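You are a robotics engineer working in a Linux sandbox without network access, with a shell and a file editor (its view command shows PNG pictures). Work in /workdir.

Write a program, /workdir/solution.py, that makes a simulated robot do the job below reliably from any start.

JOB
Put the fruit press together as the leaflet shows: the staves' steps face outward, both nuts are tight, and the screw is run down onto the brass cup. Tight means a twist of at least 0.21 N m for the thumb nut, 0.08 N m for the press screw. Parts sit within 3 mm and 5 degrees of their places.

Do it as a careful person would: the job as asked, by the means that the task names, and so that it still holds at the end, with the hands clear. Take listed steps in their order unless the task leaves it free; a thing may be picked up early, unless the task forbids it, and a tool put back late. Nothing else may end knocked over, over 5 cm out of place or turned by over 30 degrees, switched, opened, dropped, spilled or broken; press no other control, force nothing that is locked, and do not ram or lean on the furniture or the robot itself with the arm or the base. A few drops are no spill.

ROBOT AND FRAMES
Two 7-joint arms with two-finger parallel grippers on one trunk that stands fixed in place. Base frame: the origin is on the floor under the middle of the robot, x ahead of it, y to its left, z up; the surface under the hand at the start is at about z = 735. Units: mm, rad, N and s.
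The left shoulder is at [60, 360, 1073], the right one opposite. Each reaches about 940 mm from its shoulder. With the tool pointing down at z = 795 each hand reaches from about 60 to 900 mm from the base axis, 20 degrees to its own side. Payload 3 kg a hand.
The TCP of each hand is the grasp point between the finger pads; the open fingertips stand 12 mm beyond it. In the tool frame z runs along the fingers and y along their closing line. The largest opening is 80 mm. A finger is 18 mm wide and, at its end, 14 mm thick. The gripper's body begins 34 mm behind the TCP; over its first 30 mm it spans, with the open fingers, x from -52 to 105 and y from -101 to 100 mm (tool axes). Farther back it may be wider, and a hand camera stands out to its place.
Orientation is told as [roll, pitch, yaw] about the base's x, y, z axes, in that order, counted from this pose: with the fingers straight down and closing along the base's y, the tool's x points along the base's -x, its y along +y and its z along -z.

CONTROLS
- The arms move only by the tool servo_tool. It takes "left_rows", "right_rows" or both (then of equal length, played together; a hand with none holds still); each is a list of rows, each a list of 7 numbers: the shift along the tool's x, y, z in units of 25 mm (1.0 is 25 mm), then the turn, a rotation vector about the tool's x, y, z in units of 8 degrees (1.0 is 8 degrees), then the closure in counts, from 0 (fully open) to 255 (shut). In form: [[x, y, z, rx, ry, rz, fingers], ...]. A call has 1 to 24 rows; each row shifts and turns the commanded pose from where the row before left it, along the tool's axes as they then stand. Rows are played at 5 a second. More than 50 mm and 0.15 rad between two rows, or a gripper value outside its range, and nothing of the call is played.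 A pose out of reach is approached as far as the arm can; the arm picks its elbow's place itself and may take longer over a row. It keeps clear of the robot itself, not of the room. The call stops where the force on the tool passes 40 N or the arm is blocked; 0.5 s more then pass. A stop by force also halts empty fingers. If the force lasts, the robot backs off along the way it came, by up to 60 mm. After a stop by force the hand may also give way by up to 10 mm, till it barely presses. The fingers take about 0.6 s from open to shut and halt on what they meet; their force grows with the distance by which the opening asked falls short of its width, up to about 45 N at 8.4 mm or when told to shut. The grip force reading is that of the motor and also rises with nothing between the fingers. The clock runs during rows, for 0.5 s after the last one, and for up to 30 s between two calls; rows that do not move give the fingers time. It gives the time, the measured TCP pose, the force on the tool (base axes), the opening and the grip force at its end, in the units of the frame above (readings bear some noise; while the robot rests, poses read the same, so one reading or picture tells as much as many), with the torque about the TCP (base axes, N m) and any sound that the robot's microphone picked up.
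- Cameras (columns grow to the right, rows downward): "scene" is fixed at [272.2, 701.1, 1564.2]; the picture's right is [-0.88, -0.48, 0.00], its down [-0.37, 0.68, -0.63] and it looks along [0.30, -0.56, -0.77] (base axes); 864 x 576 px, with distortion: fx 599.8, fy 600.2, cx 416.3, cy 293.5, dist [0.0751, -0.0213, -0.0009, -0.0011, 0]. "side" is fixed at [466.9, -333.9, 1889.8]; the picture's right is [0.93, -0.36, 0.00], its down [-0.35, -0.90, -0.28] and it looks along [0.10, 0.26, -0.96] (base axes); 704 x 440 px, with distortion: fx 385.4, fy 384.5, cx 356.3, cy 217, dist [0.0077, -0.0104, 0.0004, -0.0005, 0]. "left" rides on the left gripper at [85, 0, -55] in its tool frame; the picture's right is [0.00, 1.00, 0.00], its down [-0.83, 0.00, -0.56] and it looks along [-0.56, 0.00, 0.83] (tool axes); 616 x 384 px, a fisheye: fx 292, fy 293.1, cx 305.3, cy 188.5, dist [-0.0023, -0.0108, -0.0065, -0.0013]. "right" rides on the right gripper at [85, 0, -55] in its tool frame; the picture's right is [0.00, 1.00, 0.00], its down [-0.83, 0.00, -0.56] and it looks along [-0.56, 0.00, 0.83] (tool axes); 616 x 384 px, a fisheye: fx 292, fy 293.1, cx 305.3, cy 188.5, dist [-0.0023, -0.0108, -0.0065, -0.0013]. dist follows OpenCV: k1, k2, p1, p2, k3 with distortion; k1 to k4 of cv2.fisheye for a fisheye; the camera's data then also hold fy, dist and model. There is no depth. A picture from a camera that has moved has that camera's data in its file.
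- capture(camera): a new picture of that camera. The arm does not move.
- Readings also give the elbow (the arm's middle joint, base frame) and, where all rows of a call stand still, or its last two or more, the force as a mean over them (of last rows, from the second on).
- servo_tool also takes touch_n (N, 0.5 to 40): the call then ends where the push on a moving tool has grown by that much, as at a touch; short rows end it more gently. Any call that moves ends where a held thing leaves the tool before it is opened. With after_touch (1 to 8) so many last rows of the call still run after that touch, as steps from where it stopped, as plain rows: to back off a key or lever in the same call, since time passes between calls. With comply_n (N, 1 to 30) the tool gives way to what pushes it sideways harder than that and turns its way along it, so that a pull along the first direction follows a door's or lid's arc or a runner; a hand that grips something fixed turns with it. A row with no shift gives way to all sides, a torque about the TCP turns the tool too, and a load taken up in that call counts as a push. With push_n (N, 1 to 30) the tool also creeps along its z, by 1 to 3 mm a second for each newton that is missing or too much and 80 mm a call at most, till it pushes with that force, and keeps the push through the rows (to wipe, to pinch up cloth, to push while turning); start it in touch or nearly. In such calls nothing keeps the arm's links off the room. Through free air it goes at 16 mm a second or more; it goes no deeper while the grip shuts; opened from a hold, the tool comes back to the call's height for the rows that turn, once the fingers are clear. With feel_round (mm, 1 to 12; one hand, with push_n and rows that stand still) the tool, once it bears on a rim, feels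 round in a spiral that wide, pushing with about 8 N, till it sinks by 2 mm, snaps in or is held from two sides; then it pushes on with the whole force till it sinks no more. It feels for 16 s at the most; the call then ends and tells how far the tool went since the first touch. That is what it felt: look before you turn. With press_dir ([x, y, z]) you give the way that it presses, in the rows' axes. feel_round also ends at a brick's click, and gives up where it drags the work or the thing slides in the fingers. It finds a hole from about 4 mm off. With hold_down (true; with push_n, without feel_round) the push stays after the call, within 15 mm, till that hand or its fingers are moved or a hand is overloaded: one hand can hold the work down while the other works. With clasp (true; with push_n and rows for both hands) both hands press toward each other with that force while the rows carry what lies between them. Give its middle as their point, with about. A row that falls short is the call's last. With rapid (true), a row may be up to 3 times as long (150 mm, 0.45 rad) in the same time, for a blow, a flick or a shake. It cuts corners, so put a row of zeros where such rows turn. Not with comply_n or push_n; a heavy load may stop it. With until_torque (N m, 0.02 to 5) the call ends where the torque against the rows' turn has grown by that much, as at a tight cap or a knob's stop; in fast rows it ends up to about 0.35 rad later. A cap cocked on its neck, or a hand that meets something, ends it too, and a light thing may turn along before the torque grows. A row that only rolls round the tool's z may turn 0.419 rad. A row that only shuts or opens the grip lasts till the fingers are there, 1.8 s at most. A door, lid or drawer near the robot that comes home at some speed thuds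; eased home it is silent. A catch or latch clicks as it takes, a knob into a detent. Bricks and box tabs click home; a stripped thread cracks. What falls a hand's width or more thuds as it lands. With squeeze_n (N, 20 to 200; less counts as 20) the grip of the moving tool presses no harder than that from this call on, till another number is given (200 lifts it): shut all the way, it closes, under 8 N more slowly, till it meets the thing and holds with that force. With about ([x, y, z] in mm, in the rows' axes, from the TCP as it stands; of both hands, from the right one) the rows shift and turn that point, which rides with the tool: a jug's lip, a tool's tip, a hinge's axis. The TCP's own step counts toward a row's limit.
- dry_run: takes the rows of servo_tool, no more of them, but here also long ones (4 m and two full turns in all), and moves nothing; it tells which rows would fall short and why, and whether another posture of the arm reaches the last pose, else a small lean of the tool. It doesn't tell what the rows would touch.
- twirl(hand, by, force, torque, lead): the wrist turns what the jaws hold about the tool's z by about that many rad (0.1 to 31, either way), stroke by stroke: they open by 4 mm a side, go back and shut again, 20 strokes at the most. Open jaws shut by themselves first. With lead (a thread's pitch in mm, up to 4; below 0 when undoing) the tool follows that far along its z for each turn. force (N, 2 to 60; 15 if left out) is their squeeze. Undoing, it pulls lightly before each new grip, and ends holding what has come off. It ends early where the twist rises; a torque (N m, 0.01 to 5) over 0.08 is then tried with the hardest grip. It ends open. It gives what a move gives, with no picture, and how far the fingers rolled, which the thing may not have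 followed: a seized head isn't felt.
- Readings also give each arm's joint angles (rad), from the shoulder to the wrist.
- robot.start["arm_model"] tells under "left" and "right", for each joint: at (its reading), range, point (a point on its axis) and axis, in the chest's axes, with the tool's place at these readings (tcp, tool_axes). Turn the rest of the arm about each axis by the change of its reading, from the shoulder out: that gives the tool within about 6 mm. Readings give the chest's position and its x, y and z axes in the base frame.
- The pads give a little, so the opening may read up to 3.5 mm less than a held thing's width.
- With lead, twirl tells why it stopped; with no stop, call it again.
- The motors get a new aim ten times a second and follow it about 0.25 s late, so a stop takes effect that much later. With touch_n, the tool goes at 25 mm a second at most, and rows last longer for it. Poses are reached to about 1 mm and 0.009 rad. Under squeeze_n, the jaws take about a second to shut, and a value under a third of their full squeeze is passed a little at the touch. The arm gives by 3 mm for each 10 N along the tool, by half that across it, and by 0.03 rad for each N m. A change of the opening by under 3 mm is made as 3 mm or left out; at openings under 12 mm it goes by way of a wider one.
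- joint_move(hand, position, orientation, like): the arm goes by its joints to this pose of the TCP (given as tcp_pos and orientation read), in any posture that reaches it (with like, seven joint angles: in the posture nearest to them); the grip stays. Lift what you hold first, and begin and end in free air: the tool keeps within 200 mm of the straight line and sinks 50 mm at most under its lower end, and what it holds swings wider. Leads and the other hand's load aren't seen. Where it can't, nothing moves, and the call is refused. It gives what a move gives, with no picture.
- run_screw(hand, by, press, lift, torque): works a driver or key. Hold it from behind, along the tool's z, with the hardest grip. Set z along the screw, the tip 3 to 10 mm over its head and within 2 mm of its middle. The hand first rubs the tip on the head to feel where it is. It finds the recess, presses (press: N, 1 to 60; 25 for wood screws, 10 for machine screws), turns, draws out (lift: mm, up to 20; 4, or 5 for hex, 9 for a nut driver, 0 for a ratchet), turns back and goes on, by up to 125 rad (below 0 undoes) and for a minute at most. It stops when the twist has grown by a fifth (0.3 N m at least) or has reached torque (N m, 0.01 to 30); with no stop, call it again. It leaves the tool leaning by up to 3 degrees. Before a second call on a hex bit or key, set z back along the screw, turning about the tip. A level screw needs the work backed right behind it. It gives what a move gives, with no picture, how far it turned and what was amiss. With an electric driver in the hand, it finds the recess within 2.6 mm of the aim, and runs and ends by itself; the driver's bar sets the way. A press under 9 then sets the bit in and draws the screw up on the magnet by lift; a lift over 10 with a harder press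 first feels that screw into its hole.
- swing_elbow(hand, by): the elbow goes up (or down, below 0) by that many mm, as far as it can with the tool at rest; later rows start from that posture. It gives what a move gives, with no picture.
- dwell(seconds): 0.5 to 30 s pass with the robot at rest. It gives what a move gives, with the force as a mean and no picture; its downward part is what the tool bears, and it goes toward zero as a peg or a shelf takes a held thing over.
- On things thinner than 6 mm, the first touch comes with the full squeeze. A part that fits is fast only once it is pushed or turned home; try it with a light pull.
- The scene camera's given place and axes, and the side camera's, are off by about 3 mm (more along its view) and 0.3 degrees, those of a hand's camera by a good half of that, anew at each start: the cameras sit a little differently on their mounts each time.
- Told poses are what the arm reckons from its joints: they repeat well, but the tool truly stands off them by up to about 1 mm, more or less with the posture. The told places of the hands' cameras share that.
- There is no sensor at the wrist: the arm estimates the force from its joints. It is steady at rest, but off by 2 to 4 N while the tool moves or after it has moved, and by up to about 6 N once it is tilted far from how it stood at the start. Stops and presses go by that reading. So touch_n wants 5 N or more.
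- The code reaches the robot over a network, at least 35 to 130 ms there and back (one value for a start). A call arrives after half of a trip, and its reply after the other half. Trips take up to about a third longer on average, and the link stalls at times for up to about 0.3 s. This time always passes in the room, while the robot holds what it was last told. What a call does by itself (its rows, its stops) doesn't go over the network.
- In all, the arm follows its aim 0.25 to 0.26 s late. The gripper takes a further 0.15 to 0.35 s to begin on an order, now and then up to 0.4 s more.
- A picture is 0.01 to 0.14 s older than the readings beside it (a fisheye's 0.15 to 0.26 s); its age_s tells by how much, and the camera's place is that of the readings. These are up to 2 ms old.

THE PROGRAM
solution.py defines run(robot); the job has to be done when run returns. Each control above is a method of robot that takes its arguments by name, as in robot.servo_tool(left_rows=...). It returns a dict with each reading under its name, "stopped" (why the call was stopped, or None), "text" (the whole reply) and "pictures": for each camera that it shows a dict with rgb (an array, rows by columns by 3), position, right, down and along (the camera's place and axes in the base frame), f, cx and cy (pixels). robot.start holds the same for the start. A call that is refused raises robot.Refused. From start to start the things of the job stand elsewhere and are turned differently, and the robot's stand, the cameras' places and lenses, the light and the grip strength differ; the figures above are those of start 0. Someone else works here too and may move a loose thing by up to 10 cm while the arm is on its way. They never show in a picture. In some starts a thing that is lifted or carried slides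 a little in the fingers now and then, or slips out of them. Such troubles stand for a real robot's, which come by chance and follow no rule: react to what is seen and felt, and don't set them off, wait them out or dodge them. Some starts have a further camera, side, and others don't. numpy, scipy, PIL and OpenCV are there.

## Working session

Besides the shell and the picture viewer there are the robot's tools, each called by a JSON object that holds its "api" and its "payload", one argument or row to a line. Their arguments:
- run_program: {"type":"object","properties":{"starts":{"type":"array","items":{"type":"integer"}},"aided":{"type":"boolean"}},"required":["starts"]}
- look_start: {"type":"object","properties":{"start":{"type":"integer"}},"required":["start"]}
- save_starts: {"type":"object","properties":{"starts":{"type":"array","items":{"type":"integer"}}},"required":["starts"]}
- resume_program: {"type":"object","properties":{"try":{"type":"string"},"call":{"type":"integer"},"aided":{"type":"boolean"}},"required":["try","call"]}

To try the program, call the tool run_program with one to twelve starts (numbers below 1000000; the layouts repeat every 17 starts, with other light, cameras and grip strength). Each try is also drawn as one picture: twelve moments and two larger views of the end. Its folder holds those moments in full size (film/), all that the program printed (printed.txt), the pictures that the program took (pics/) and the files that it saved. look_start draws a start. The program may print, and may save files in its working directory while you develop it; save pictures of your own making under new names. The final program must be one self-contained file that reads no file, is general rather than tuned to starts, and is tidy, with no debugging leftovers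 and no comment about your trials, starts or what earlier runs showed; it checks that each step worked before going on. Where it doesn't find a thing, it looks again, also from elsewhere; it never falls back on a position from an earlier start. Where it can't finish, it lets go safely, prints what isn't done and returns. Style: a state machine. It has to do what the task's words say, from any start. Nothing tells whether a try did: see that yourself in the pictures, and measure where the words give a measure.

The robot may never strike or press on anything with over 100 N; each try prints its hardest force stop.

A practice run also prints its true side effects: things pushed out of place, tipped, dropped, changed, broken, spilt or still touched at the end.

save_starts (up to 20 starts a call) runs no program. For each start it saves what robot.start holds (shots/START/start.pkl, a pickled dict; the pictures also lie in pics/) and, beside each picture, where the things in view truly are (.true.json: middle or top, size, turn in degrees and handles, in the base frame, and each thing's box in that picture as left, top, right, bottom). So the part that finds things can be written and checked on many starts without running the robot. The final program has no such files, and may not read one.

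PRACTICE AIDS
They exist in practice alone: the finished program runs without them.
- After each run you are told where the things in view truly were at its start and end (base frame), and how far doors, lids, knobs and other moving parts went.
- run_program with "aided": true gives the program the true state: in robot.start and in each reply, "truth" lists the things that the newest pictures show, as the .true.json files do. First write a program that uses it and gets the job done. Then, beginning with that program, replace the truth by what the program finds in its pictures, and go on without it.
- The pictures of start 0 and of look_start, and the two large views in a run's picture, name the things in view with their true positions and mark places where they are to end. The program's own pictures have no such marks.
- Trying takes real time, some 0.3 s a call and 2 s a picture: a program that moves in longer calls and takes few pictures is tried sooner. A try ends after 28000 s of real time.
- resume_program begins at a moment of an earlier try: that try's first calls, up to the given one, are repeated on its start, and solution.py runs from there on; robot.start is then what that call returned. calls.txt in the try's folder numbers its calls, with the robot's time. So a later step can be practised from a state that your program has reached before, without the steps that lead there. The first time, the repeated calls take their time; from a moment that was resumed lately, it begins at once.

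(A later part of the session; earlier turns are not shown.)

```bash
cd /workdir; cat src/5_arms.py src/6_plans.py
```

```text
# ---------------------------------------------------------------- the arms

LINK_RADIUS = 48.0


def palm_points():
    """Points on the gripper's body and on what stands out from it, in the tool frame."""
    body = surface([box(40, 204, (-110, -34))], 8)
    body[:, 0] *= np.interp(body[:, 2], (-76, -36), (1.55, 1))
    fittings = [box((-52, -30), 32, (-82, -46)), box((28, 90), 24, (-98, -68)),
                box(36, 24, (-28, 5), at=CAMERA)]
    return np.vstack([body, surface(fittings, 8), surface([box(56, (-92, -44), (-150, -110))], 14)])


def finger_points(opening):
    return surface([box(width, sorted((side * opening / 2, side * (opening / 2 + thick))), z)
                    for width, thick, z in ((18, 14, (-6, 12)), (20, 19, (-20, -6)),
                                            (20, 24, (-34, -20))) for side in (1, -1)], 5)


PALM = palm_points()


def stance(pose, near):
    """A tool pose as its place, its heading (counted from near that one) and its lean."""
    yaw = near + wrap(heading(pose @ FINGERS_DOWN) - near)
    return np.r_[pose[:3, 3], yaw, untwist(frame(yaw=-yaw) @ pose @ FINGERS_DOWN)[3:5]]


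def pose_of(stance):
    return frame(*stance[:4]) @ twist([0, 0, 0, *stance[4:], 0]) @ FINGERS_DOWN


def between(start, end, step=45.0, turn=8.0):
    """The stances after the start up to the end, at most so many mm and degrees apart."""
    count = max(1, norm((end - start)[:3]) / step, norm((end - start)[3:]) / turn)
    return np.linspace(start, end, math.ceil(count) + 1)[1:]


def straight(start, end, step=45.0):
    """The poses on the shortest way from one pose to another."""
    start = stance(start, 0)
    return [pose_of(s) for s in between(start, stance(end, start[3]), step)]


class Setback(Exception):
    """A step did not work."""


class Room:
    """The solids that a hand has to keep clear of."""

    def __init__(self, things):
        self.solids = [solid for thing in things for solid in thing.solids()]
        middles = np.array([s.pose[:3, 3] for s in self.solids]).reshape(-1, 3)
        halves = np.array([np.abs(s.pose[:3, :3]) @ s.half for s in self.solids]).reshape(-1, 3)
        self.low, self.high = middles - halves, middles + halves

    def gaps(self, points, within):
        """The distances from the points to those solids that may be so near."""
        beyond = np.maximum(points.min(axis=0) - self.high, self.low - points.max(axis=0))
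        near = itertools.compress(self.solids, beyond.max(axis=1) < within)
        return np.array([solid.distance(points).min() for solid in near] + [within])


class Arm:
    """One arm: its readings, its camera, what it can reach and how it gets there."""
    MARGIN = 18.0       # kept from all things on the way
    CRUISE = 80.0       # and from the table

    def __init__(self, robot, side, readings):
        self.robot, self.side, self.readings = robot, side, readings
        self.sign = 1 if side == "left" else -1
        self.shoulder = (np.array(robot.start["chest position"])
                         + robot.start["arm_model"][side]["point"][0])
        self.mount = Mount(CAMERA)
        self.closure = 0
        self.load = None        # what it holds, as a thing in the tool frame

    def reading(self, name):
        return self.readings[f"{self.side}_{name}"]

    @property
    def pose(self):
        roll, pitch, yaw = np.degrees(self.reading("orientation"))
        return frame(*self.reading("tcp_pos"), yaw, pitch, roll) @ FINGERS_DOWN

    @property
    def opening(self):
        return self.reading("gripper_width")

    @opening.setter
    def opening(self, width):
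        """Takes effect with the next rows."""
        self.closure = int(np.clip(round(255 * (1 - width / 80)), 0, 255))

    def look(self):
        picture = self.robot.capture(camera=self.side)["pictures"][self.side]
        return View(picture, self.pose, self.mount, self.opening)

    # What it can reach

    def easy_yaw(self, pose):
        """The heading at which the wrist is midway between its stops."""
        x, y, _ = pose[:3, 3] - self.shoulder
        return math.degrees(math.atan2(y, x)) - 45 * self.sign

    @property
    def wound(self):
        """How far the wrist stands turned from its middle."""
        return self.sign * (math.degrees(self.reading("joint angles")[6]) + 45)

    def links(self, pose):
        """Middles of the links behind the hand; the wrist's centre comes last."""
        along = pose[:3, 2]
        flange = pose[:3, 3] - 207 * along
        across = np.cross(along, self.shoulder - flange)
        across /= norm(across)
        wrist = flange + 88 * np.cross(across, along)
        return np.array([flange, flange + 35 * along, flange + 65 * along,
                         wrist - 50 * across, wrist + 50 * across, wrist])

    def strain(self, pose):
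        """How near the pose is to the arm's limits; infinite beyond them."""
        links = self.links(pose) - self.shoulder
        near, far = norm(links[0, :2]), norm(links[-1])
        wound = abs(wrap(heading(pose @ FINGERS_DOWN) - self.easy_yaw(pose)))
        if near < 245 or far > 715 or wound > 164 + (715 - far) / 2:
            return math.inf
        return (max(0, 285 - near) / 20 + (max(0, far - 650) / 30) ** 2
                + (max(0, wound - 120) / 35) ** 2 + far / 1000 + wound / 200)

    def cost(self, pose, fingers, room):
        """How awkward it is to come down to the pose; infinite where that won't do."""
        strain = max(self.strain(pose), self.strain(shifted(pose, 110 * UP)))
        if strain == math.inf:
            return strain
        for points, radius, easy in ((apply(pose, fingers), 0, 6), (apply(pose, PALM), 0, 15),
                                     (self.links(pose), LINK_RADIUS, 25)):
            gaps = room.gaps(points, easy + radius) - radius
            if gaps.min() < -1 or points[:, 2].min() - radius < TABLE + 0.5:
                return math.inf
            strain += easy / 4 * np.maximum((easy + 1.5) / (gaps + 1.5) - 1, 0).sum()
        return strain

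    def above(self, pose, room, points=None, floor=MARGIN):
        """The lowest pose straight over the given one that has the margin all round."""
        points = self.outline() if points is None else points
        pose = shifted(pose, max(0, TABLE + floor - apply(pose, points)[:, 2].min()) * UP)
        while True:
            gap = min(room.gaps(apply(pose, points), self.MARGIN).min(),
                      room.gaps(self.links(pose), self.MARGIN + LINK_RADIUS).min() - LINK_RADIUS)
            if gap >= self.MARGIN - 0.01:
                return pose
            pose = shifted(pose, max(self.MARGIN - gap, 6) * UP)

    def outline(self):
        """Points on the hand and on what it holds."""
        opening = max(self.opening, 80 * (1 - self.closure / 255))
        load = [surface(self.load.solids(), 12)] if self.load else []
        return np.vstack([PALM[::2], finger_points(opening)[::3], *load])

    # How it gets there

    def ends(self, goal):
        """The stances here and at the goal, with headings that keep the wrist off its stops."""
        return (stance(self.pose, self.easy_yaw(self.pose) + self.wound),
                stance(goal, self.easy_yaw(goal) + np.clip(self.wound, -8, 8)))

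    def route(self, goal, room):
        """Poses up from here, along the lowest arch over all in the way, and down to the goal."""
        start, end = self.ends(goal)
        track = np.vstack([start, between(start, end, 25, 10)])
        points = self.outline()
        floor = self.CRUISE if apart(self.pose, goal) > 30 else self.MARGIN
        heights = np.array([self.above(pose_of(s), room, points, floor)[2, 3] for s in track])
        needed = np.pad(np.where(heights > track[:, 2] + 0.01, heights, 0), 1)
        track[:, 2] = heights = np.max([needed[:-2], heights, needed[2:]], axis=0)
        corners = [0]
        while corners[-1] < len(track) - 1:
            rise = heights[corners[-1] + 1:] - heights[corners[-1]]
            slopes = rise / np.arange(1, len(rise) + 1)
            corners.append(corners[-1] + 1 + np.flatnonzero(slopes > slopes.max() - 0.01)[-1])
        stops = [start, *track[corners], end]
        return [pose_of(s) for a, b in zip(stops, stops[1:]) if norm(b - a) > 0.01
                for s in [*between(a, b), b]] + [goal]

    def rows(self, poses):
        steps = [untwist(inv(a) @ b) for a, b in zip([self.pose] + poses, poses)]
        return [(step / (25, 25, 25, 8, 8, 8)).round(5).tolist() + [self.closure] for step in steps]

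    def can_carry(self, pick, put):
        """Whether the arm, from its present posture, would get to the one pose and the other."""
        here, end = self.ends(put)
        low, lift = stance(pick, here[3]), np.r_[100 * UP, 0, 0, 0]
        stops = [here, low, low + lift, end + lift, end]
        poses = [pose_of(s) for a, b in zip(stops, stops[1:]) for s in between(a, b, 150, 25)]
        reply = self.robot.dry_run(**{f"{self.side}_rows": self.rows(poses)})
        return f"{self.side} hand would fall short" not in reply

    def call(self, control, **arguments):
        """Run one of the robot's controls; returns whether it ended early."""
        reply = getattr(self.robot, control)(**arguments)
        self.readings.update(reply)
        return bool(reply["stopped"]) or "out of reach" in reply["text"]

    def play(self, poses, **options):
        rows = self.rows(poses)
        return any(self.call("servo_tool", **{f"{self.side}_rows": rows[i:i + 24]}, **options)
                   for i in range(0, len(rows), 24))

    def move(self, goal, step=45.0, **options):
        """Go straight to the goal and come to rest; returns whether it ended early."""
        return self.play(straight(self.pose, goal, step) + [goal], **options)

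    def travel(self, goal, room):
        for _ in range(2):
            if not self.play(self.route(goal, room)):
                return
            self.check_load()
        raise Setback(f"the {self.side} arm was stopped on its way")

    def park(self, room):
        """Go high and aside, and bring the elbow back up if it has swung out."""
        rest = hand_frame(400, 560 * self.sign, 1130)
        if apart(self.pose, rest) > 20:
            self.travel(rest, room)
        if abs(self.reading("joint angles")[2]) > 0.5:
            self.call("joint_move", hand=self.side, position=rest[:3, 3].tolist(),
                      orientation=[0, 0, 0], like=[-0.5, -0.4, 0, 2.4, 0, 1.1, -0.5])

    def lower(self, goal, touch, beyond=0.0):
        """Go down to the goal, or so far beyond, till the tool bears on something.

        Returns how high above the goal it is left.
        """
        end = shifted(goal, -beyond * UP)
        for _ in range(4):
            over = at_height(goal, self.pose[2, 3])
            poses = straight(self.pose, over, 5) + straight(over, end, 3 if beyond else 5) + [end]
            stopped = self.play(poses, touch_n=touch)
            self.check_load()
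            left = self.pose[2, 3] - goal[2, 3]
            if not stopped or left < 1.5 or over[2, 3] - self.pose[2, 3] < 1.5:
                break
        return left

    def grip(self, width):
        self.opening = width
        self.play([self.pose])

    def press(self, poses, force, **options):
        """Play the poses while pushing straight down."""
        down = (-UP @ self.pose[:3, :3]).round(4).tolist()
        return self.play(poses, push_n=force, press_dir=down, **options)

    def rolls(self, angle, step):
        """The poses that turn the tool clockwise about its own axis."""
        count = math.ceil(abs(angle) / step)
        return [self.pose @ frame(yaw=angle * (k + 1) / count) for k in range(count)]

    def feel_twist(self, angle):
        """Turn a little and come to rest; returns the twist against it, in N m."""
        poses = self.rolls(angle, angle)
        self.play(poses * 2)
        return self.reading("ft_torque")[2]

    def check_load(self):
        if self.load and self.opening < 3:
            raise Setback(f"the {self.load.name} has slipped out of the fingers")


def move_together(arms, goals):
    """Both hands go to their goals at once, high above the table."""
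    rows = [arm.rows([pose_of(s) for s in between(*arm.ends(goal))])
            for arm, goal in zip(arms, goals)]
    count = max(map(len, rows)) + 2
    rows = [own + [[0] * 6 + [arm.closure]] * (count - len(own)) for arm, own in zip(arms, rows)]
    for first in range(0, count, 24):
        if arms[0].call("servo_tool", **{f"{arm.side}_rows": own[first:first + 24]
                                         for arm, own in zip(arms, rows)}):
            break


# ---------------------------------------------------------------- the leaflet's steps

@dataclass(eq=False)
class Grip:
    """A way to hold a part: the tool's pose in the part's frame."""
    pose: np.ndarray
    cost: float = 0.0
    roll: float = 0.0       # how far the hand leans along its closing line while it closes

    @property
    def approach(self):
        return self.pose @ frame(z=6, roll=self.roll) @ frame(z=-6)

    @property
    def upright(self):
        return self.pose[2, 2] < -0.999 and norm(self.pose[:2, 3]) < 0.1


def pinches(x, y, floor, yaw=0, tilts=(0, 10, -10, 20, -20, 30, -30), cost=0.0, weight=1.0, roll=0):
    """Grips whose pads cover the point x, y and whose tips come down to the floor's height."""
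    grips = []
    for tilt in tilts:
        height = floor + 6 * math.cos(math.radians(tilt)) + 9 * math.sin(math.radians(abs(tilt)))
        grips.append(Grip(hand_frame(x, y, height, yaw, tilt) @ frame(z=-6),
                          cost + weight * (tilt / 20) ** 2, roll))
    return grips


def stave_grips():
    return [grip for yaw in (90, -90) for y in (0, -3.5, 3.5)
            for grip in pinches(-3, y, 83.5, yaw, (0, 10, -10, 20, -20, 30), abs(y) / 7)]


def hoop_grips(radius):
    """By a lug, the hand leaning outward."""
    grips = []
    for tilt in (0, 10, 20, 30, 38):
        x = radius + 2 + 9 * math.cos(math.radians(tilt)) + 6 * math.sin(math.radians(tilt))
        grips += pinches(x, 0, 2, 0, [tilt], 0, 0.5) + pinches(x, 0, 2, 180, [-tilt], 1, 0.5)
    return grips


def low_grips(highest):
    """For a low round part; those that are high or off its middle serve in tight places."""
    return pinches(0, 0, 2, weight=3) + [
        grip for x in (0, -5) for grip in pinches(x, 0, highest, 0, (0, 6, 12, 15, 22), 5 - x)]


def beam_grips():
    """By its sides, or else by its bush."""
    return ([grip for x in (0, -25, 25, -50, 50) for roll in (0, 9, -9) for grip in
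             pinches(x, 0, 7.5 if roll else 5, cost=(x / 25) ** 2 + abs(roll) / 2, roll=roll)]
            + [grip for yaw in range(15, 180, 15) for grip in pinches(0, 0, 17.5, yaw, cost=10)])


@dataclass
class Step:
    """One kind of part and where it goes."""
    name: str
    host: str           # the thing that takes it
    seats: list         # its poses in the host's frame
    depth: float        # how far above its seat it begins to go in
    width: float        # of the place where it is held
    grips: list
    thread: float = 0.0     # how much of that depth it is screwed down

    def __post_init__(self):
        room = Room([Thing(self.name, SHAPES[self.name], np.eye(4))])
        self.grips = [grip for grip in self.grips
                      if room.gaps(apply(grip.approach, PALM), 8).min() > 5
                      and room.gaps((grip.pose @ CAMERA)[None, :3, 3], 40).min() > 36]


STEPS = [
    Step("stave", "base", POCKETS, 18, 8, stave_grips()),
    Step("wide hoop", "base", [frame(z=FLOOR, yaw=90)], 82, 9.8, hoop_grips(68.3)),
    Step("narrow hoop", "base", [frame(z=127, yaw=90)], 18, 9.8, hoop_grips(62.2)),
    Step("plate", "base", [frame(z=FLOOR)], 82, 27.2, pinches(0, 0, 53)),
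    Step("cup", "plate", [frame(z=59.5)], 12.5, 35.6, low_grips(8)),
    Step("beam", "base", [frame(z=SHOULDER)], 32, 29.8, beam_grips()),
    Step("nut", "base", [frame(x, z=190) for x in (-POST, POST)], 14.5, 30.5, low_grips(8), 7.5),
    Step("screw", "beam", [frame(z=-32)], 58, 23.4, pinches(0, 0, 100, weight=20), 21),
]
PLAY = 16.0     # how much wider than a part the fingers open
TABLETOP = Thing("table", Shape([]), np.eye(4))


@dataclass
class Plan:
    """Which arm takes which part where, and how it holds it."""
    step: Step
    arm: Arm
    part: Thing
    grip: Grip
    host: Thing
    seat: np.ndarray    # the part's pose to be, in the host's frame
    tries: int = 0

    @property
    def target(self):
        return self.host.pose @ self.seat

    def reversed(self):
        """The plan that puts the part back where it was taken from."""
        return Plan(replace(self.step, depth=52, thread=0), self.arm, self.part, self.grip,
                    TABLETOP, self.part.pose)


def make_plan(step, parts, host, things, arms, penalty):
    """The easiest of the moves that bring all the parts to the step's seats, or None.

    The penalty is a further cost for an arm and a grip.
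    """
    turns = [frame(yaw=yaw) for yaw in np.arange(0, 360, SHAPES[step.name].period or 10)]
    fingers = finger_points(step.width + PLAY)
    options = list(itertools.product(arms, step.grips))
    picks, puts = [], []
    for part in parts:
        room = Room([thing for thing in things if thing is not part])
        picks.append([[arm.cost(part.pose @ turn @ grip.approach, fingers, room) for turn in turns]
                      for arm, grip in options])
    room = Room([thing for thing in things if [thing] != parts])
    for seat in step.seats:
        puts.append([[arm.cost(host.pose @ seat @ turn @ grip.pose, fingers, room)
                      for turn in turns] for arm, grip in options])
    total = (np.min(picks, axis=2)[:, None] + np.min(puts, axis=2)[None]
             + [grip.cost + penalty(arm, grip) for arm, grip in options])
    best = total.min(axis=2)
    i, j = min(zip(*linear_sum_assignment(np.minimum(best, 1000))), key=lambda pair: best[pair])
    if best[i, j] == math.inf:
        return None
    k = np.argmin(total[i, j])
    arm, grip = options[k]
    parts[i].pose = parts[i].pose @ turns[np.argmin(picks[i][k])]
    return Plan(step, arm, parts[i], grip, host, step.seats[j] @ turns[np.argmin(puts[j][k])])
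```

```bash
cd /workdir; cat src/7_machine.py
```

```text
# ---------------------------------------------------------------- the state machine

class State(Enum):
    SURVEY = auto()         # look the table over
    CALIBRATE = auto()      # fit each hand's camera on the base
    CHOOSE = auto()         # plan the next move
    REACH = auto()          # go above the part and measure it
    GRASP = auto()
    CARRY = auto()
    ALIGN = auto()          # measure the part in the fingers and the place that takes it
    INSERT = auto()
    TIGHTEN = auto()        # a nut
    DRIVE = auto()          # the screw
    RELEASE = auto()        # let go and check
    RECOVER = auto()        # after a step that did not work
    SEARCH = auto()         # for a thing that is not where it was
    INSPECT = auto()        # the finished press
    SET_DOWN = auto()       # what is still held when the job can't be finished
    GIVE_UP = auto()
    DONE = auto()


LAST_RESORTS = {State.INSPECT: State.DONE, State.SET_DOWN: State.GIVE_UP, State.GIVE_UP: State.DONE}
INVENTORY = {"base": 1, "leaflet": 1, "rack": 1, "screw": 1, "beam": 1, "wide hoop": 1,
             "narrow hoop": 1, "plate": 1, "cup": 1, "nut": 2}
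HOLDERS = {"stave": "rack", "screw": "block"}
LOOKOUTS = [(660, 140, 1110, 10), (440, 140, 1130, 15),     # x, sideways, z and tilt
            (440, -140, 1130, 15), (660, -140, 1110, 10)]
SEEN = 0.25             # the least match that counts as seeing a thing
SURE = 0.45             # a match that needs no wider search
NUT_PITCH = 1.25
SCREW_PITCH = 4.0
TIGHT = 0.3             # N m, aimed at for the nuts and the screw
NUT_TWIST = 0.25        # N m, the least that will do where the fingers slide on a nut's ribs


class Assembly:
    def __init__(self, robot):
        self.robot = robot
        readings = dict(robot.start)
        self.arms = [Arm(robot, side, readings) for side in ("left", "right")]
        self.things = []        # all that stands on the table
        self.fitted = []        # the parts that are in their places
        self.started = None     # a nut or the screw that sits on its thread
        self.overview = []
        self.plan = None
        self.lost = None
        self.scans = 0
        self.searches = 0       # for the thing that is lost
        self.setbacks = 0       # since the last part was fitted
        self.failures = Counter()

    def run(self, state=State.SURVEY):
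        while state is not State.DONE:
            try:
                state = getattr(self, state.name.lower())()
            except (Setback, self.robot.Refused) as trouble:
                print(f"{state.name}: {trouble}")
                self.setbacks += 1
                retry = State.RECOVER if self.plan else State.SURVEY
                state = LAST_RESORTS.get(state, retry if self.setbacks < 12 else State.SET_DOWN)

    # What is known

    def named(self, name):
        return [thing for thing in self.things if thing.name == name]

    def room(self):
        return Room(self.things)

    def open_steps(self):
        """The leaflet's steps that are still to do, each with its free seats."""
        steps = []
        for step in STEPS:
            taken = [part.pose for part in self.fitted if part.name == step.name]
            seats = [seat for seat in step.seats if not any(
                apart(self.named(step.host)[0].pose @ seat, pose) < 15 for pose in taken)]
            if seats:
                steps.append(replace(step, seats=seats))
        return steps

    def locate(self, thing, views, spread, sigma=None, guesses=None):
        """Measure a thing from each guess at its pose, and keep the best if it is seen there.

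        Returns the match.
        """
        before = thing.pose
        others = [t for t in self.things + [arm.load for arm in self.arms] if t and t is not thing]
        rated = []
        for thing.pose in guesses or [before]:
            rated.append((measure(thing, views, spread, others, sigma), thing.pose))
        match, pose = max(rated, key=lambda entry: entry[0])
        thing.pose = pose if match >= SEEN else before
        for part in self.fitted if thing.name == "base" else []:
            part.pose = thing.pose @ inv(before) @ part.pose
        return match

    def locate_standing(self, thing, views, reach):
        """Measure a thing that stands within that reach of where it is thought to be."""
        turns = {"stave": (0, 180), "nut": (0, 10, -10)}.get(thing.name, [0])
        reach = min(reach, 3) if thing.name == "stave" else reach
        return self.locate(thing, views, (reach, reach, 0, 0, 0, 6 if thing.shape.period else 0),
                           guesses=[thing.pose @ frame(yaw=turn) for turn in turns])

    def find(self, chart, name, count):
        shape = FULL_RACK if name == "rack" else SHAPES[name]
        turns = np.arange(-60, 61, 2) if name == "leaflet" else None
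        for thing in chart.find(name, self.things, count, shape, turns):
            thing.shape = SHAPES[name]
            self.things.append(thing)
            if name == "rack":
                self.things += [Thing("stave", SHAPES["stave"], thing.pose @ slot) for slot in SLOTS]
            if name == "screw":
                self.things.append(Thing("block", SHAPES["block"], thing.pose))

    def make_way(self, arm=None):
        for other in self.arms:
            if other is not arm:
                other.park(self.room())

    def lose(self, thing):
        self.lost, self.searches = thing, 0
        return Setback(f"the {thing.name} is not where it was")

    # Getting ready

    def scan(self):
        """Views of the whole table; each further round is taken from other places."""
        stage = self.scans % 3
        self.scans += 1
        back, aside = 35 * stage, 15 * stage * (-1) ** stage
        views = []
        for x, y, z, tilt in LOOKOUTS:
            move_together(self.arms, [hand_frame(x - back, y + 290 * arm.sign, z, aside, tilt)
                                      for arm in self.arms])
            views += [arm.look() for arm in self.arms]
        return views

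    def survey(self):
        self.overview += self.scan()
        for arm in self.arms:
            calibrate(arm.mount, [view for view in self.overview if view.mount is arm.mount])
        chart = Chart(self.overview)
        for name, count in INVENTORY.items():
            if len(self.named(name)) < count:
                self.find(chart, name, count - len(self.named(name)))
        missing = [name for name, count in INVENTORY.items() if len(self.named(name)) < count]
        if not missing:
            return State.CALIBRATE
        print("Not seen:", ", ".join(missing))
        return State.SURVEY if self.scans < 3 else State.GIVE_UP

    def calibrate(self):
        base, = self.named("base")
        for arm in reversed(self.arms):
            self.make_way(arm)
            views = [view for view in self.overview if view.mount is arm.mount]
            toward = frame(*base.pose[:2, 3], TABLE, arm.easy_yaw(base.pose) + 45 * arm.sign)
            for turn, opening in ((-75 * arm.sign, 50), (75 * arm.sign, 28)):
                arm.opening = opening
                lookout = toward @ frame(-90, yaw=turn) @ hand_frame(-60, 0, 253)
                arm.travel(arm.above(lookout, self.room()), self.room())
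                views.append(arm.look())
            calibrate(arm.mount, views, base)
        for thing in self.things[1:]:
            self.locate_standing(thing, self.overview, 8 if thing.name == "block" else 3)
        return State.CHOOSE

    # Fitting a part

    def choose(self):
        steps = self.open_steps()
        if not steps:
            return State.INSPECT
        step = steps[0]
        host, = self.named(step.host)
        parts = [part for part in self.named(step.name) if part not in self.fitted]
        if self.started:
            parts = [self.started]
            seat = min(step.seats, key=lambda seat: apart(host.pose @ seat, self.started.pose))
            step = replace(step, seats=[seat], grips=[grip for grip in step.grips if grip.upright])
        busy = self.plan.arm if self.plan else self.arms[0]
        plan = make_plan(step, parts, host, self.things, self.arms,
                         lambda arm, grip: 3 * self.failures[arm, grip] + 1.5 * (arm is not busy))
        if plan is None:
            print(f"No hand can bring the {step.name} to its place")
            return State.GIVE_UP
        self.plan = plan
        return State.REACH

    def reach(self):
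        plan, arm, part = self.plan, self.plan.arm, self.plan.part
        self.make_way(arm)
        arm.opening = plan.step.width + PLAY
        pick = part.pose @ plan.grip.approach
        arm.travel(arm.above(shifted(pick, 45 * UP), self.room()), self.room())
        if self.locate_standing(part, [arm.look()], 6) < SEEN:
            raise self.lose(part)
        change = untwist(inv(pick) @ part.pose @ plan.grip.approach)
        if norm(change[:3]) > 5 or norm(change[3:]) > 20:
            raise Setback(f"the {part.name} stands otherwise than planned")
        if self.setbacks < 4 and not arm.can_carry(pick, plan.target @ plan.grip.pose):
            arm.park(self.room())
            raise Setback(f"the {arm.side} arm would fall short with the {part.name}")
        return State.GRASP

    def grasp(self):
        plan, arm, part = self.plan, self.plan.arm, self.plan.part
        before = part.pose
        left = arm.lower(part.pose @ plan.grip.approach, touch=8)
        if self.locate_standing(part, [arm.look()], 3) < SEEN:
            raise self.lose(part)
        if left > 4 or apart(before, part.pose) > 3:
            raise Setback(f"the fingers did not get round the {part.name}")
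        arm.grip(0)
        if abs(arm.opening - plan.step.width) > 4:
            raise Setback(f"the fingers did not close on the {part.name}")
        self.things.remove(part)
        arm.load = Thing(part.name, part.shape.moved(inv(plan.grip.pose)), np.eye(4), held=True)
        return self.screwing() if part is self.started else State.CARRY

    def seated_pose(self):
        """The tool's pose once the part that it holds is in its seat."""
        return self.plan.target @ self.plan.grip.pose @ inv(self.plan.arm.load.pose)

    def held_pose(self):
        return self.plan.arm.pose @ self.plan.arm.load.pose @ inv(self.plan.grip.pose)

    def carry(self):
        arm = self.plan.arm
        arm.move(shifted(arm.pose, 24 * UP), step=8)
        arm.check_load()
        over = shifted(self.seated_pose(), (self.plan.step.depth + 8) * UP)
        arm.travel(arm.above(over, self.room()), self.room())
        return State.ALIGN

    def align(self):
        """Two views, so that the part in the fingers is seen against two backgrounds."""
        plan, arm, load = self.plan, self.plan.arm, self.plan.arm.load
        views, before = [arm.look()], load.pose
        arm.move(arm.pose @ frame(8, 8))
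        arm.check_load()
        views.append(arm.look())
        spread, sigma = (3, 0.5, 3, 1, 3, 1), (1.5, 0.3, 1, 0.6, 1.5, 0.6)
        match = self.locate(load, views, spread, sigma)
        if match < SURE:
            near = load.pose
            slides = itertools.product((0, -6, 6), (0, -6, 6), (0, -6, 6, -12, 12))
            slid = self.locate(load, views, spread, sigma,
                               [before @ frame(x, 0, z, pitch=turn) for x, z, turn in slides])
            match, load.pose = (slid, load.pose) if slid > match + 0.1 else (match, near)
        if plan.host is TABLETOP:
            return State.INSERT
        if match < SEEN:
            raise Setback(f"the {load.name} is not seen in the fingers")
        if self.locate(plan.host, views, (2, 2, 1, 0, 0, 1), (0.8, 0.8, 0.5, 0, 0, 0.5)) < SEEN:
            raise self.lose(plan.host)
        if norm(untwist(inv(before) @ load.pose)) > 5:
            fingers = finger_points(plan.step.width + 4)
            if arm.cost(self.seated_pose(), fingers, self.room()) == math.inf:
                self.plan = plan.reversed()
            raise Setback(f"the {load.name} has slid in the fingers")
        return State.INSERT

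    def insert(self):
        plan, arm, step = self.plan, self.plan.arm, self.plan.step
        goal, depth = shifted(self.seated_pose(), step.thread * UP), step.depth - step.thread
        if arm.lower(shifted(goal, (depth + 4) * UP), touch=10) < 3:
            if 2 < arm.lower(goal, touch=6, beyond=4) < depth + 4:
                arm.press([arm.pose] * 2, 8, feel_round=3)
                arm.check_load()
        if arm.pose[2, 3] - goal[2, 3] > 2 and (plan.host is not TABLETOP or plan.tries < 2):
            raise Setback(f"the {step.name} did not go in")
        if step.thread:
            self.started = plan.part
        return self.screwing() if step.thread and plan.grip.upright else State.RELEASE

    def let_go(self):
        plan, arm = self.plan, self.plan.arm
        if arm.load:
            plan.part.pose, arm.load = self.held_pose(), None
            self.things.append(plan.part)
        arm.grip(plan.step.width + PLAY)
        top = arm.above(shifted(arm.pose, 45 * UP), self.room())
        start = shifted(arm.pose, 16 * UP)
        arm.play(straight(arm.pose, start, 8) + straight(start, top) + [top] * 2)

    def release(self):
        plan, part = self.plan, self.plan.part
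        self.let_go()
        if plan.host is TABLETOP:
            part.pose = plan.seat
            return State.CHOOSE
        target = shifted(plan.target, plan.step.thread * UP if self.started else 0)
        pose = frame(*part.pose[:2, 3], target[2, 3], heading(part.pose))
        turns = {"nut": (0, 10, -10), "screw": range(-40, 41, 8)}.get(part.name, [0])
        if self.locate(part, [plan.arm.look()], (3, 3, 3, 2, 2, 5), (1, 1, 1, 1, 1, 2),
                       [pose @ frame(yaw=turn) for turn in turns]) < SEEN:
            raise self.lose(part)
        off = untwist(inv(target) @ part.pose)
        keyed = part.shape.period and not plan.step.thread
        if apart(target, part.pose) > 3 or abs(off[2]) > 3 or keyed and abs(off[5]) > 4:
            self.started = part if plan.step.thread else None
            raise Setback(f"the {part.name} does not sit in its place")
        if not self.started:
            self.fitted.append(part)
            self.setbacks = 0
        return State.CHOOSE

    # Threads

    def screwing(self):
        return State.TIGHTEN if self.plan.part.name == "nut" else State.DRIVE

    def wring(self, free, enough):
        """Turn on in small steps till the twist, less that of the free wrist, is enough.

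        Returns the twist that two readings bear out, or a single one that is twice as much.
        """
        twists = [0.0, 0.0]
        while len(twists) < 26 and self.plan.arm.wound > -150 and twists[-2] < enough:
            twist_now = self.plan.arm.feel_twist(1.6) - free
            twists = sorted(twists + [twist_now] * (2 if twist_now > 0.6 else 1))
        return twists[-2]

    def tight(self, twist_reached):
        print(f"The {self.plan.part.name} is tight: {twist_reached:.2f} N m")
        self.started = None
        return State.RELEASE

    def tighten(self):
        arm = self.plan.arm
        for _ in range(6):
            if not arm.call("twirl", hand=arm.side, by=31, lead=NUT_PITCH, torque=TIGHT):
                continue
            arm.opening = self.plan.step.width + PLAY
            if arm.wound < -90:
                arm.play(arm.rolls(-90, 20))
            free = np.mean([arm.feel_twist(1.6) for _ in range(5)][1:])
            arm.grip(0)
            reached = self.wring(free, 1.5 * TIGHT)
            if reached > NUT_TWIST:
                return self.tight(reached)
        raise Setback("the nut does not come tight")

    def drive(self):
        """Half a turn at a time; the fingers go back over the top of the bar."""
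        plan, arm = self.plan, self.plan.arm
        hold = hand_frame(*arm.pose[:3, 3], heading(arm.pose @ FINGERS_DOWN))
        bottom = self.seated_pose()[2, 3]
        free = [arm.feel_twist(5)]
        for _ in range(18):
            while arm.wound > -80:
                near = hold[2, 3] - bottom < 4.5
                stopped = arm.press(arm.rolls(min(arm.wound + 90, 96 if near else 200),
                                              4 if near else 15), 4, until_torque=0.25)
                reached = self.wring(np.median(free), TIGHT) if stopped else 0
                if reached >= TIGHT:
                    return self.tight(reached)
            free.append(arm.reading("ft_torque")[2])
            turned = (heading(hold @ inv(arm.pose)) + 20) % 360 - 20
            hold = shifted(hold @ frame(yaw=turned - 180), -SCREW_PITCH * turned / 360 * UP)
            arm.grip(plan.step.width + 10)
            arm.play([shifted(arm.pose, 24 * UP)] * 2)
            arm.play(arm.rolls(-180, 20))
            arm.lower(hold, touch=8)
            arm.grip(0)
            if abs(arm.opening - plan.step.width) > 4:
                break
        raise Setback("the screw does not come down onto the cup")

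    # When something has gone wrong

    def recover(self):
        plan, arm = self.plan, self.plan.arm
        plan.tries += 1
        if arm.load and arm.opening < 3 and not self.started:
            plan.part.pose, arm.load = self.held_pose(), None
            self.lose(plan.part)
        if arm.load and not self.started:
            if self.lost:
                return State.SEARCH
            if plan.tries > 3 and plan.host is not TABLETOP:
                self.failures[arm, plan.grip] += 1
                self.plan = plan.reversed()
            return State.CARRY
        self.failures[arm, plan.grip] += 1
        self.let_go()
        return State.SEARCH if self.lost else State.CHOOSE

    def look_round(self, arm, centre):
        """Three views of the table about that pose."""
        if not arm.load:
            arm.opening = 80
        toward = frame(*centre[:2, 3], TABLE, arm.easy_yaw(centre) + 45 * arm.sign)
        views = []
        for turn in (0, 60, -60):
            lookout = toward @ frame(-60, yaw=turn) @ hand_frame(-40, 0, 280, 0, 10)
            arm.travel(arm.above(lookout, self.room()), self.room())
            views.append(arm.look())
        return views

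    def homes(self, name):
        """The free places that would hold a thing of that name upright."""
        poses = [host.pose @ seat for step in self.open_steps()[:1] if step.name == name
                 for host in self.named(step.host) for seat in step.seats]
        if name == "stave":
            poses += [self.named("rack")[0].pose @ slot for slot in SLOTS]
            poses += [pose @ frame(yaw=180) for pose in poses]
        if name == "screw":
            poses += [self.named("block")[0].pose @ frame(yaw=yaw) for yaw in range(0, 180, 12)]
        return [pose for pose in poses if all(apart(pose, t.pose) > 9 for t in self.named(name))]

    def spot(self, thing, views, region):
        """Find the thing in one of its homes or on the table; returns whether it was found."""
        before = thing.pose
        guesses = [before] + [pose for pose in self.homes(thing.name) if apart(pose, before) < 120]
        spread = (3, 3, 0, 0, 0, 6 if thing.shape.period else 0)
        if self.locate(thing, views, spread, guesses=guesses) > 0.35:
            return True
        riders = self.fitted if thing.name == "base" else [
            t for t in self.things if HOLDERS.get(t.name) == thing.name and t not in self.fitted]
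        others = [t for t in self.things if t is not thing and t not in riders]
        for found in Chart(views, *region).find(thing.name, others):
            turn = wrap(heading(found.pose) - heading(before), thing.shape.period or 360)
            thing.pose = frame(*found.pose[:3, 3], heading(before) + turn)
            for rider in riders:
                rider.pose = thing.pose @ inv(before) @ rider.pose
            return True
        thing.pose = before
        return False

    def search(self):
        """Round the place where the thing was, and then over the whole table."""
        thing, arm = self.lost, self.plan.arm
        if thing in self.things:
            self.things.remove(thing)
        self.searches += 1
        if self.searches == 1:
            views = self.look_round(arm, thing.pose)
            region = [(middle - 220, middle + 220) for middle in thing.pose[:2, 3]]
        else:
            self.make_way()
            views, region = self.scan(), []
        for holder in self.named(HOLDERS.get(thing.name)):
            if apart(holder.pose, thing.pose) < 120 and self.locate_standing(holder, views, 3) < SURE:
                self.spot(holder, views, region)
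        if not self.spot(thing, views, region):
            print(f"The {thing.name} is not seen")
            return State.SEARCH if self.searches < 3 else State.SET_DOWN
        self.lost = None
        self.things.append(thing)
        print(f"Found the {thing.name} again")
        return State.CARRY if arm.load else State.CHOOSE

    # The end

    def inspect(self):
        """Look the parts over once more, but for the staves, which the hoops now hold and hide."""
        base, = self.named("base")
        arm = self.plan.arm
        views = self.look_round(arm, base.pose)
        self.make_way()
        self.locate_standing(base, views, 3)
        amiss = []
        for part in self.fitted[len(POCKETS):]:
            before = part.pose
            match = self.locate(part, views, (3, 3, 3, 0, 0, 0))
            if match >= SEEN and norm((part.pose - before)[:3, 3]) > 3:
                amiss.append(part.name)
        print("Out of place: " + ", ".join(amiss) if amiss else "The press is put together")
        return State.DONE

    def set_down(self):
        if self.plan and self.plan.arm.load and not self.started:
            self.plan = self.plan.reversed()
            self.carry()
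            self.plan.arm.lower(self.seated_pose(), touch=6)
        return State.GIVE_UP

    def give_up(self):
        fitted = Counter(part.name for part in self.fitted)
        print("Not done:", ", ".join(step.name for step in STEPS if fitted[step.name] < len(step.seats)))
        if self.plan:
            self.let_go()
        self.make_way()
        return State.DONE


def run(robot):
    Assembly(robot).run()
```

```bash
cd /workdir; cat dev/dbg.py dev/resume.py dev/ev.py dev/sub.py; ls runs/022_start41 runs/022_start41/film; tail -30 runs/022_start41/printed.txt
```

```text
# ---- debug tail
import pickle, io, time as _time, traceback, base64, zlib
np.set_printoptions(precision=2, suppress=True, linewidth=250)
_log = open('log.txt', 'w', buffering=1); _looks = []; _events = []; _checks = []
def L(*a): print(*a, file=_log)
_n = [0]; _RESUME = None
def _f(v, d=1): return '[' + ' '.join('%.*f' % (d, x) for x in v) + ']'
_call = Arm.call
def call(self, control, **a):
    r = _call(self, control, **a); rd = self.readings; _n[0] += 1
    rows = a.get(self.side + '_rows'); o = ' '.join('%s=%s' % (k, v) for k, v in a.items() if not k.endswith('_rows') and k not in ('hand', 'press_dir'))
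    extra = [l.replace('the force on the tool changed by as much as was asked', 'TOUCH').split('; the commanded')[0][:200] for l in rd['text'].split('\n') if not l.startswith(('left_', 'right_', 'time', 'chest', 'stops so', 'left joints allow', 'right joints allow'))]
    s = stance(self.pose, self.easy_yaw(self.pose) + self.wound)
    L('  #%d t%.0f %s %s %s' % (_n[0], rd['time'], self.side[0], len(rows) if rows else control, o), _f(s), 'F' + _f(self.reading('wrist_force')), 'Tz', self.reading('ft_torque')[2], 'w', self.opening, 'q3 %.0f' % math.degrees(self.reading('joint angles')[2]) if abs(self.reading('joint angles')[2]) > .7 else '', '|'.join(extra))
    return r
Arm.call = call
_cc = Arm.can_carry
def can_carry(self, a, b):
    real = self.robot
    class R:
        def dry_run(_, **k):
            r = real.dry_run(**k); _n[0] += 1
            if _n[0] < 30 or any('short' in x for x in r): L('  #%d dry' % _n[0], len(list(k.values())[0]), [x[:300] for x in r['text'].split('\n') if not x.startswith(('left_', 'right_', 'time', 'chest'))])
            return r
    self.robot = R()
    try: return _cc(self, a, b)
    finally: self.robot = real
Arm.can_carry = can_carry
_look = Arm.look
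def look(self):
    v = _look(self); _n[0] += 1; v.n = _n[0]; v.side = self.side; v.w = self.opening
    _looks.append(dict(n=v.n, side=v.side, w=v.w, pose=v.pose)); return v
Arm.look = look
_locate = Assembly.locate
def locate(self, thing, views, spread, *a, **k):
    b = thing.pose; m = _locate(self, thing, views, spread, *a, **k)
    if len(views) < 5:
        L('    @%d %s%s m%.2f' % (views[-1].n, thing.name, '(held)' * thing.held, m), _f(untwist(inv(b) @ thing.pose)), '->', _f(untwist(thing.pose)) if thing.held else _f(np.r_[thing.pose[:3, 3], heading(thing.pose)]))
        ld = [a.load for a in self.arms if a.load]
        _events.append(dict(n=[v.n for v in views], side=views[0].side, w=views[0].w, pose=views[0].pose, mount=views[0].mount.pose, name=thing.name, held=thing.held, before=b, after=thing.pose, m=m,
            grip=self.plan.grip.pose if self.plan else None, load=(ld[0].name, ld[0].pose) if ld else None, things=[(t.name, t.pose) for t in self.things if t is not thing]))
    return m
Assembly.locate = locate
def _shared(robot):
    d = {'robot': robot, **{'shape' + k: v for k, v in SHAPES.items()}, **{k: v for k, v in globals().items() if isinstance(v, type) and v.__module__ == Arm.__module__}}
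    for s in STEPS:
        d['step' + s.name] = s
        d.update({'grip%s%d' % (s.name, i): g for i, g in enumerate(s.grips)})
    return d
def _dump(A):
    ids = {id(v): k for k, v in _shared(A.robot).items()}
    class P(pickle.Pickler):
        def persistent_id(self, o):
            if isinstance(o, View): return 'view'
            return ids.get(id(o))
    rd = A.arms[0].readings; keep = {k: rd.pop(k) for k in ('pictures', 'truth') if k in rd}
    f = io.BytesIO(); P(f).dump(A.__dict__); rd.update(keep); return zlib.compress(f.getvalue())
def _wrap(name):
    f = getattr(Assembly, name)
    def g(self):
        L(name.upper(), 'after #%d cpu %.0f' % (_n[0], _time.process_time()))
        _checks.append((_n[0], name.upper(), _dump(self)))
        try: r = f(self)
        except Setback as e: L('  !!!', e); raise
        if name == 'choose' and r is State.REACH:
            p = self.plan; L('=====', p.part.name, p.arm.side, 'grip', _f(stance(p.grip.pose, 0)), p.grip.roll, 'seat', _f(untwist(p.seat), 0))
        if name == 'calibrate':
            for a in self.arms: L('  mount', _f(untwist(inv(CAMERA) @ a.mount.pose), 2))
            for t in self.things: L('  ', t.name, _f(np.r_[t.pose[:3, 3], heading(t.pose)]))
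        return r
    setattr(Assembly, name, g)
for _s in State:
    if _s is not State.DONE: _wrap(_s.name.lower())
def run(robot):
    state = State.SURVEY
    if _RESUME:
        _n[0], name, blob = _RESUME; state = State[name]; sh = _shared(robot)
        class U(pickle.Unpickler):
            def persistent_load(self, k): return sh.get(k)
        robot.start.setdefault('arm_model', {s: dict(point=[[0, 0, 0]]) for s in ('left', 'right')})
        A = Assembly(robot); A.__dict__.update(U(io.BytesIO(zlib.decompress(base64.b64decode(blob)))).load())
        A.overview = []
        for a in A.arms: a.__dict__.update({k: v for k, v in Arm(robot, a.side, {}).__dict__.items() if k not in a.__dict__})
    else: A = Assembly(robot)
    try: A.run(state)
    except Exception: traceback.print_exc(); L(traceback.format_exc())
    pickle.dump(dict(events=_events, looks=_looks, checks=_checks, things=[(t.name, t.pose) for t in A.things], mounts={a.side: a.mount.pose for a in A.arms}), open('events.pkl', 'wb'))
    print('time', A.arms[0].readings['time'], 'cpu', round(_time.process_time()))
import sys,pickle,base64,subprocess
run,n=sys.argv[1],int(sys.argv[2])
C=[c for c in pickle.load(open(f'/workdir/runs/{run}/events.pkl','rb'))['checks'] if c[0]<=n and (len(sys.argv)<4 or c[1]==sys.argv[3])][-1]
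subprocess.run('./build.sh 1 dev/dbg.py',shell=True,cwd='/workdir')
open('/workdir/solution.py','a').write(f"\n_RESUME=({C[0]},{C[1]!r},{base64.b64encode(C[2])!r})\n")
if len(sys.argv)>4: open('/workdir/solution.py','a').write(open(sys.argv[4]).read())
print('resume',run,'call',C[0],C[1],len(C[2]))
from dv import *
import sys, os
class Run:
    def __init__(s,name):
        s.dir=glob.glob(f'/workdir/runs/{name}*')[0] if '_' in name else None
        if os.path.isdir(f'/workdir/runs/{name}'): s.dir=f'/workdir/runs/{name}'
        s.D=pickle.load(open(s.dir+'/events.pkl','rb')); s.events=s.D['events']
        pics=[f for f in sorted(glob.glob(s.dir+'/pics/*.png'),key=lambda f:int(f.split('/')[-1].split('_')[0])) if '/000_' not in f]
        looks=s.D.get('looks')
        if looks is None:
            caps=[int(l.split()[0]) for l in open(s.dir+'/calls.txt') if 'capture' in l]; s.pic=dict(zip(caps,pics)); s.looks={}
        else:
            s.looks={l['n']:l for l in looks}; s.pic=dict(zip([l['n'] for l in looks],pics[-len(looks):]))
    def view(s,n,e=None):
        e=s.looks.get(n) or e; f=s.pic[n]
        d=json.load(open(f.replace('.png','.json'))); d['rgb']=cv2.imread(f)[:,:,::-1].copy()
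        return View(d,e['pose'],Mount(s.D['mounts'][e['side']].copy()),e['w'])
    def case(s,e,which='after'):
        v=s.view(e['n'][0],e)
        mk=lambda name,pose,held:Thing(name,SHAPES[name].moved(inv(e['grip'])) if held else SHAPES[name],pose,held)
        t=mk(e['name'],e[which],e['held']); others=[mk(n,p,False) for n,p in e['things']]
        if e['load'] and not e['held']: others.append(mk(*e['load'],True))
        return v,t,others
    def at(s,n,name=None): return [e for e in s.events if e['n'][0]==n and name in(None,e['name'])]
if __name__=='__main__':
    R=Run(sys.argv[1]); ims=[]
    for a in sys.argv[2:]:
        n,*o=a.split(':'); o=o+['']*3
        if o[0]=='raw':
            im=cv2.imread(R.pic[int(n)]); ims.append(cv2.resize(im[:,116:500],(500,500))); continue
        e=R.at(int(n))[int(o[0] or 0)]; v,t,others=R.case(e,'before' if o[1]=='b' else 'after')
        ims.append(show(v,[t],others,size=500,gain=1.6)); cv2.putText(ims[-1],f"{n} {t.name} {e['m']:.2f}",(5,18),0,.6,(255,255,255),2)
    c=min(3,len(ims)); ims+=[ims[0]*0]*(-len(ims)%c)
    cv2.imwrite('/workdir/out/a.png',np.vstack([np.hstack(ims[i:i+c]) for i in range(0,len(ims),c)]))
def checkpoint(blob):
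    import io,zlib
    d={'shape'+k:v for k,v in SHAPES.items()}; d.update({k:v for k,v in vars(sol).items() if isinstance(v,type)})
    for s in STEPS:
        d['step'+s.name]=s; d.update({'grip%s%d'%(s.name,i):g for i,g in enumerate(s.grips)})
    class U(pickle.Unpickler):
        def persistent_load(self,k): return d.get(k)
    A=Assembly.__new__(Assembly); A.__dict__.update(U(io.BytesIO(zlib.decompress(blob))).load()); return A
def sub(path, old, new, count=1):
    path='/workdir/src/'+path; s=open(path).read(); assert old in s, (path, old); open(path,'w').write(s.replace(old,new,count))
def between(path, a, b, new):
    path='/workdir/src/'+path; s=open(path).read(); i=s.index(a); j=s.index(b,i) if b else len(s); open(path,'w').write(s[:i]+new+s[j:])
runs/022_start41:
calls.txt
events.pkl
film
film.png
log.txt
pics
printed.txt
solution.py

runs/022_start41/film:
00_0s.png
01_51s.png
02_66s.png
03_90s.png
04_102s.png
05_129s.png
06_145s.png
07_173s.png
08_195s.png
09_229s.png
10_258s.png
11_295s.png
CARRY: the stave has slipped out of the fingers
The stave is not seen
The stave is not seen
The stave is not seen
Not done: stave, wide hoop, narrow hoop, plate, cup, beam, nut, screw
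time 295.0 cpu 77
```

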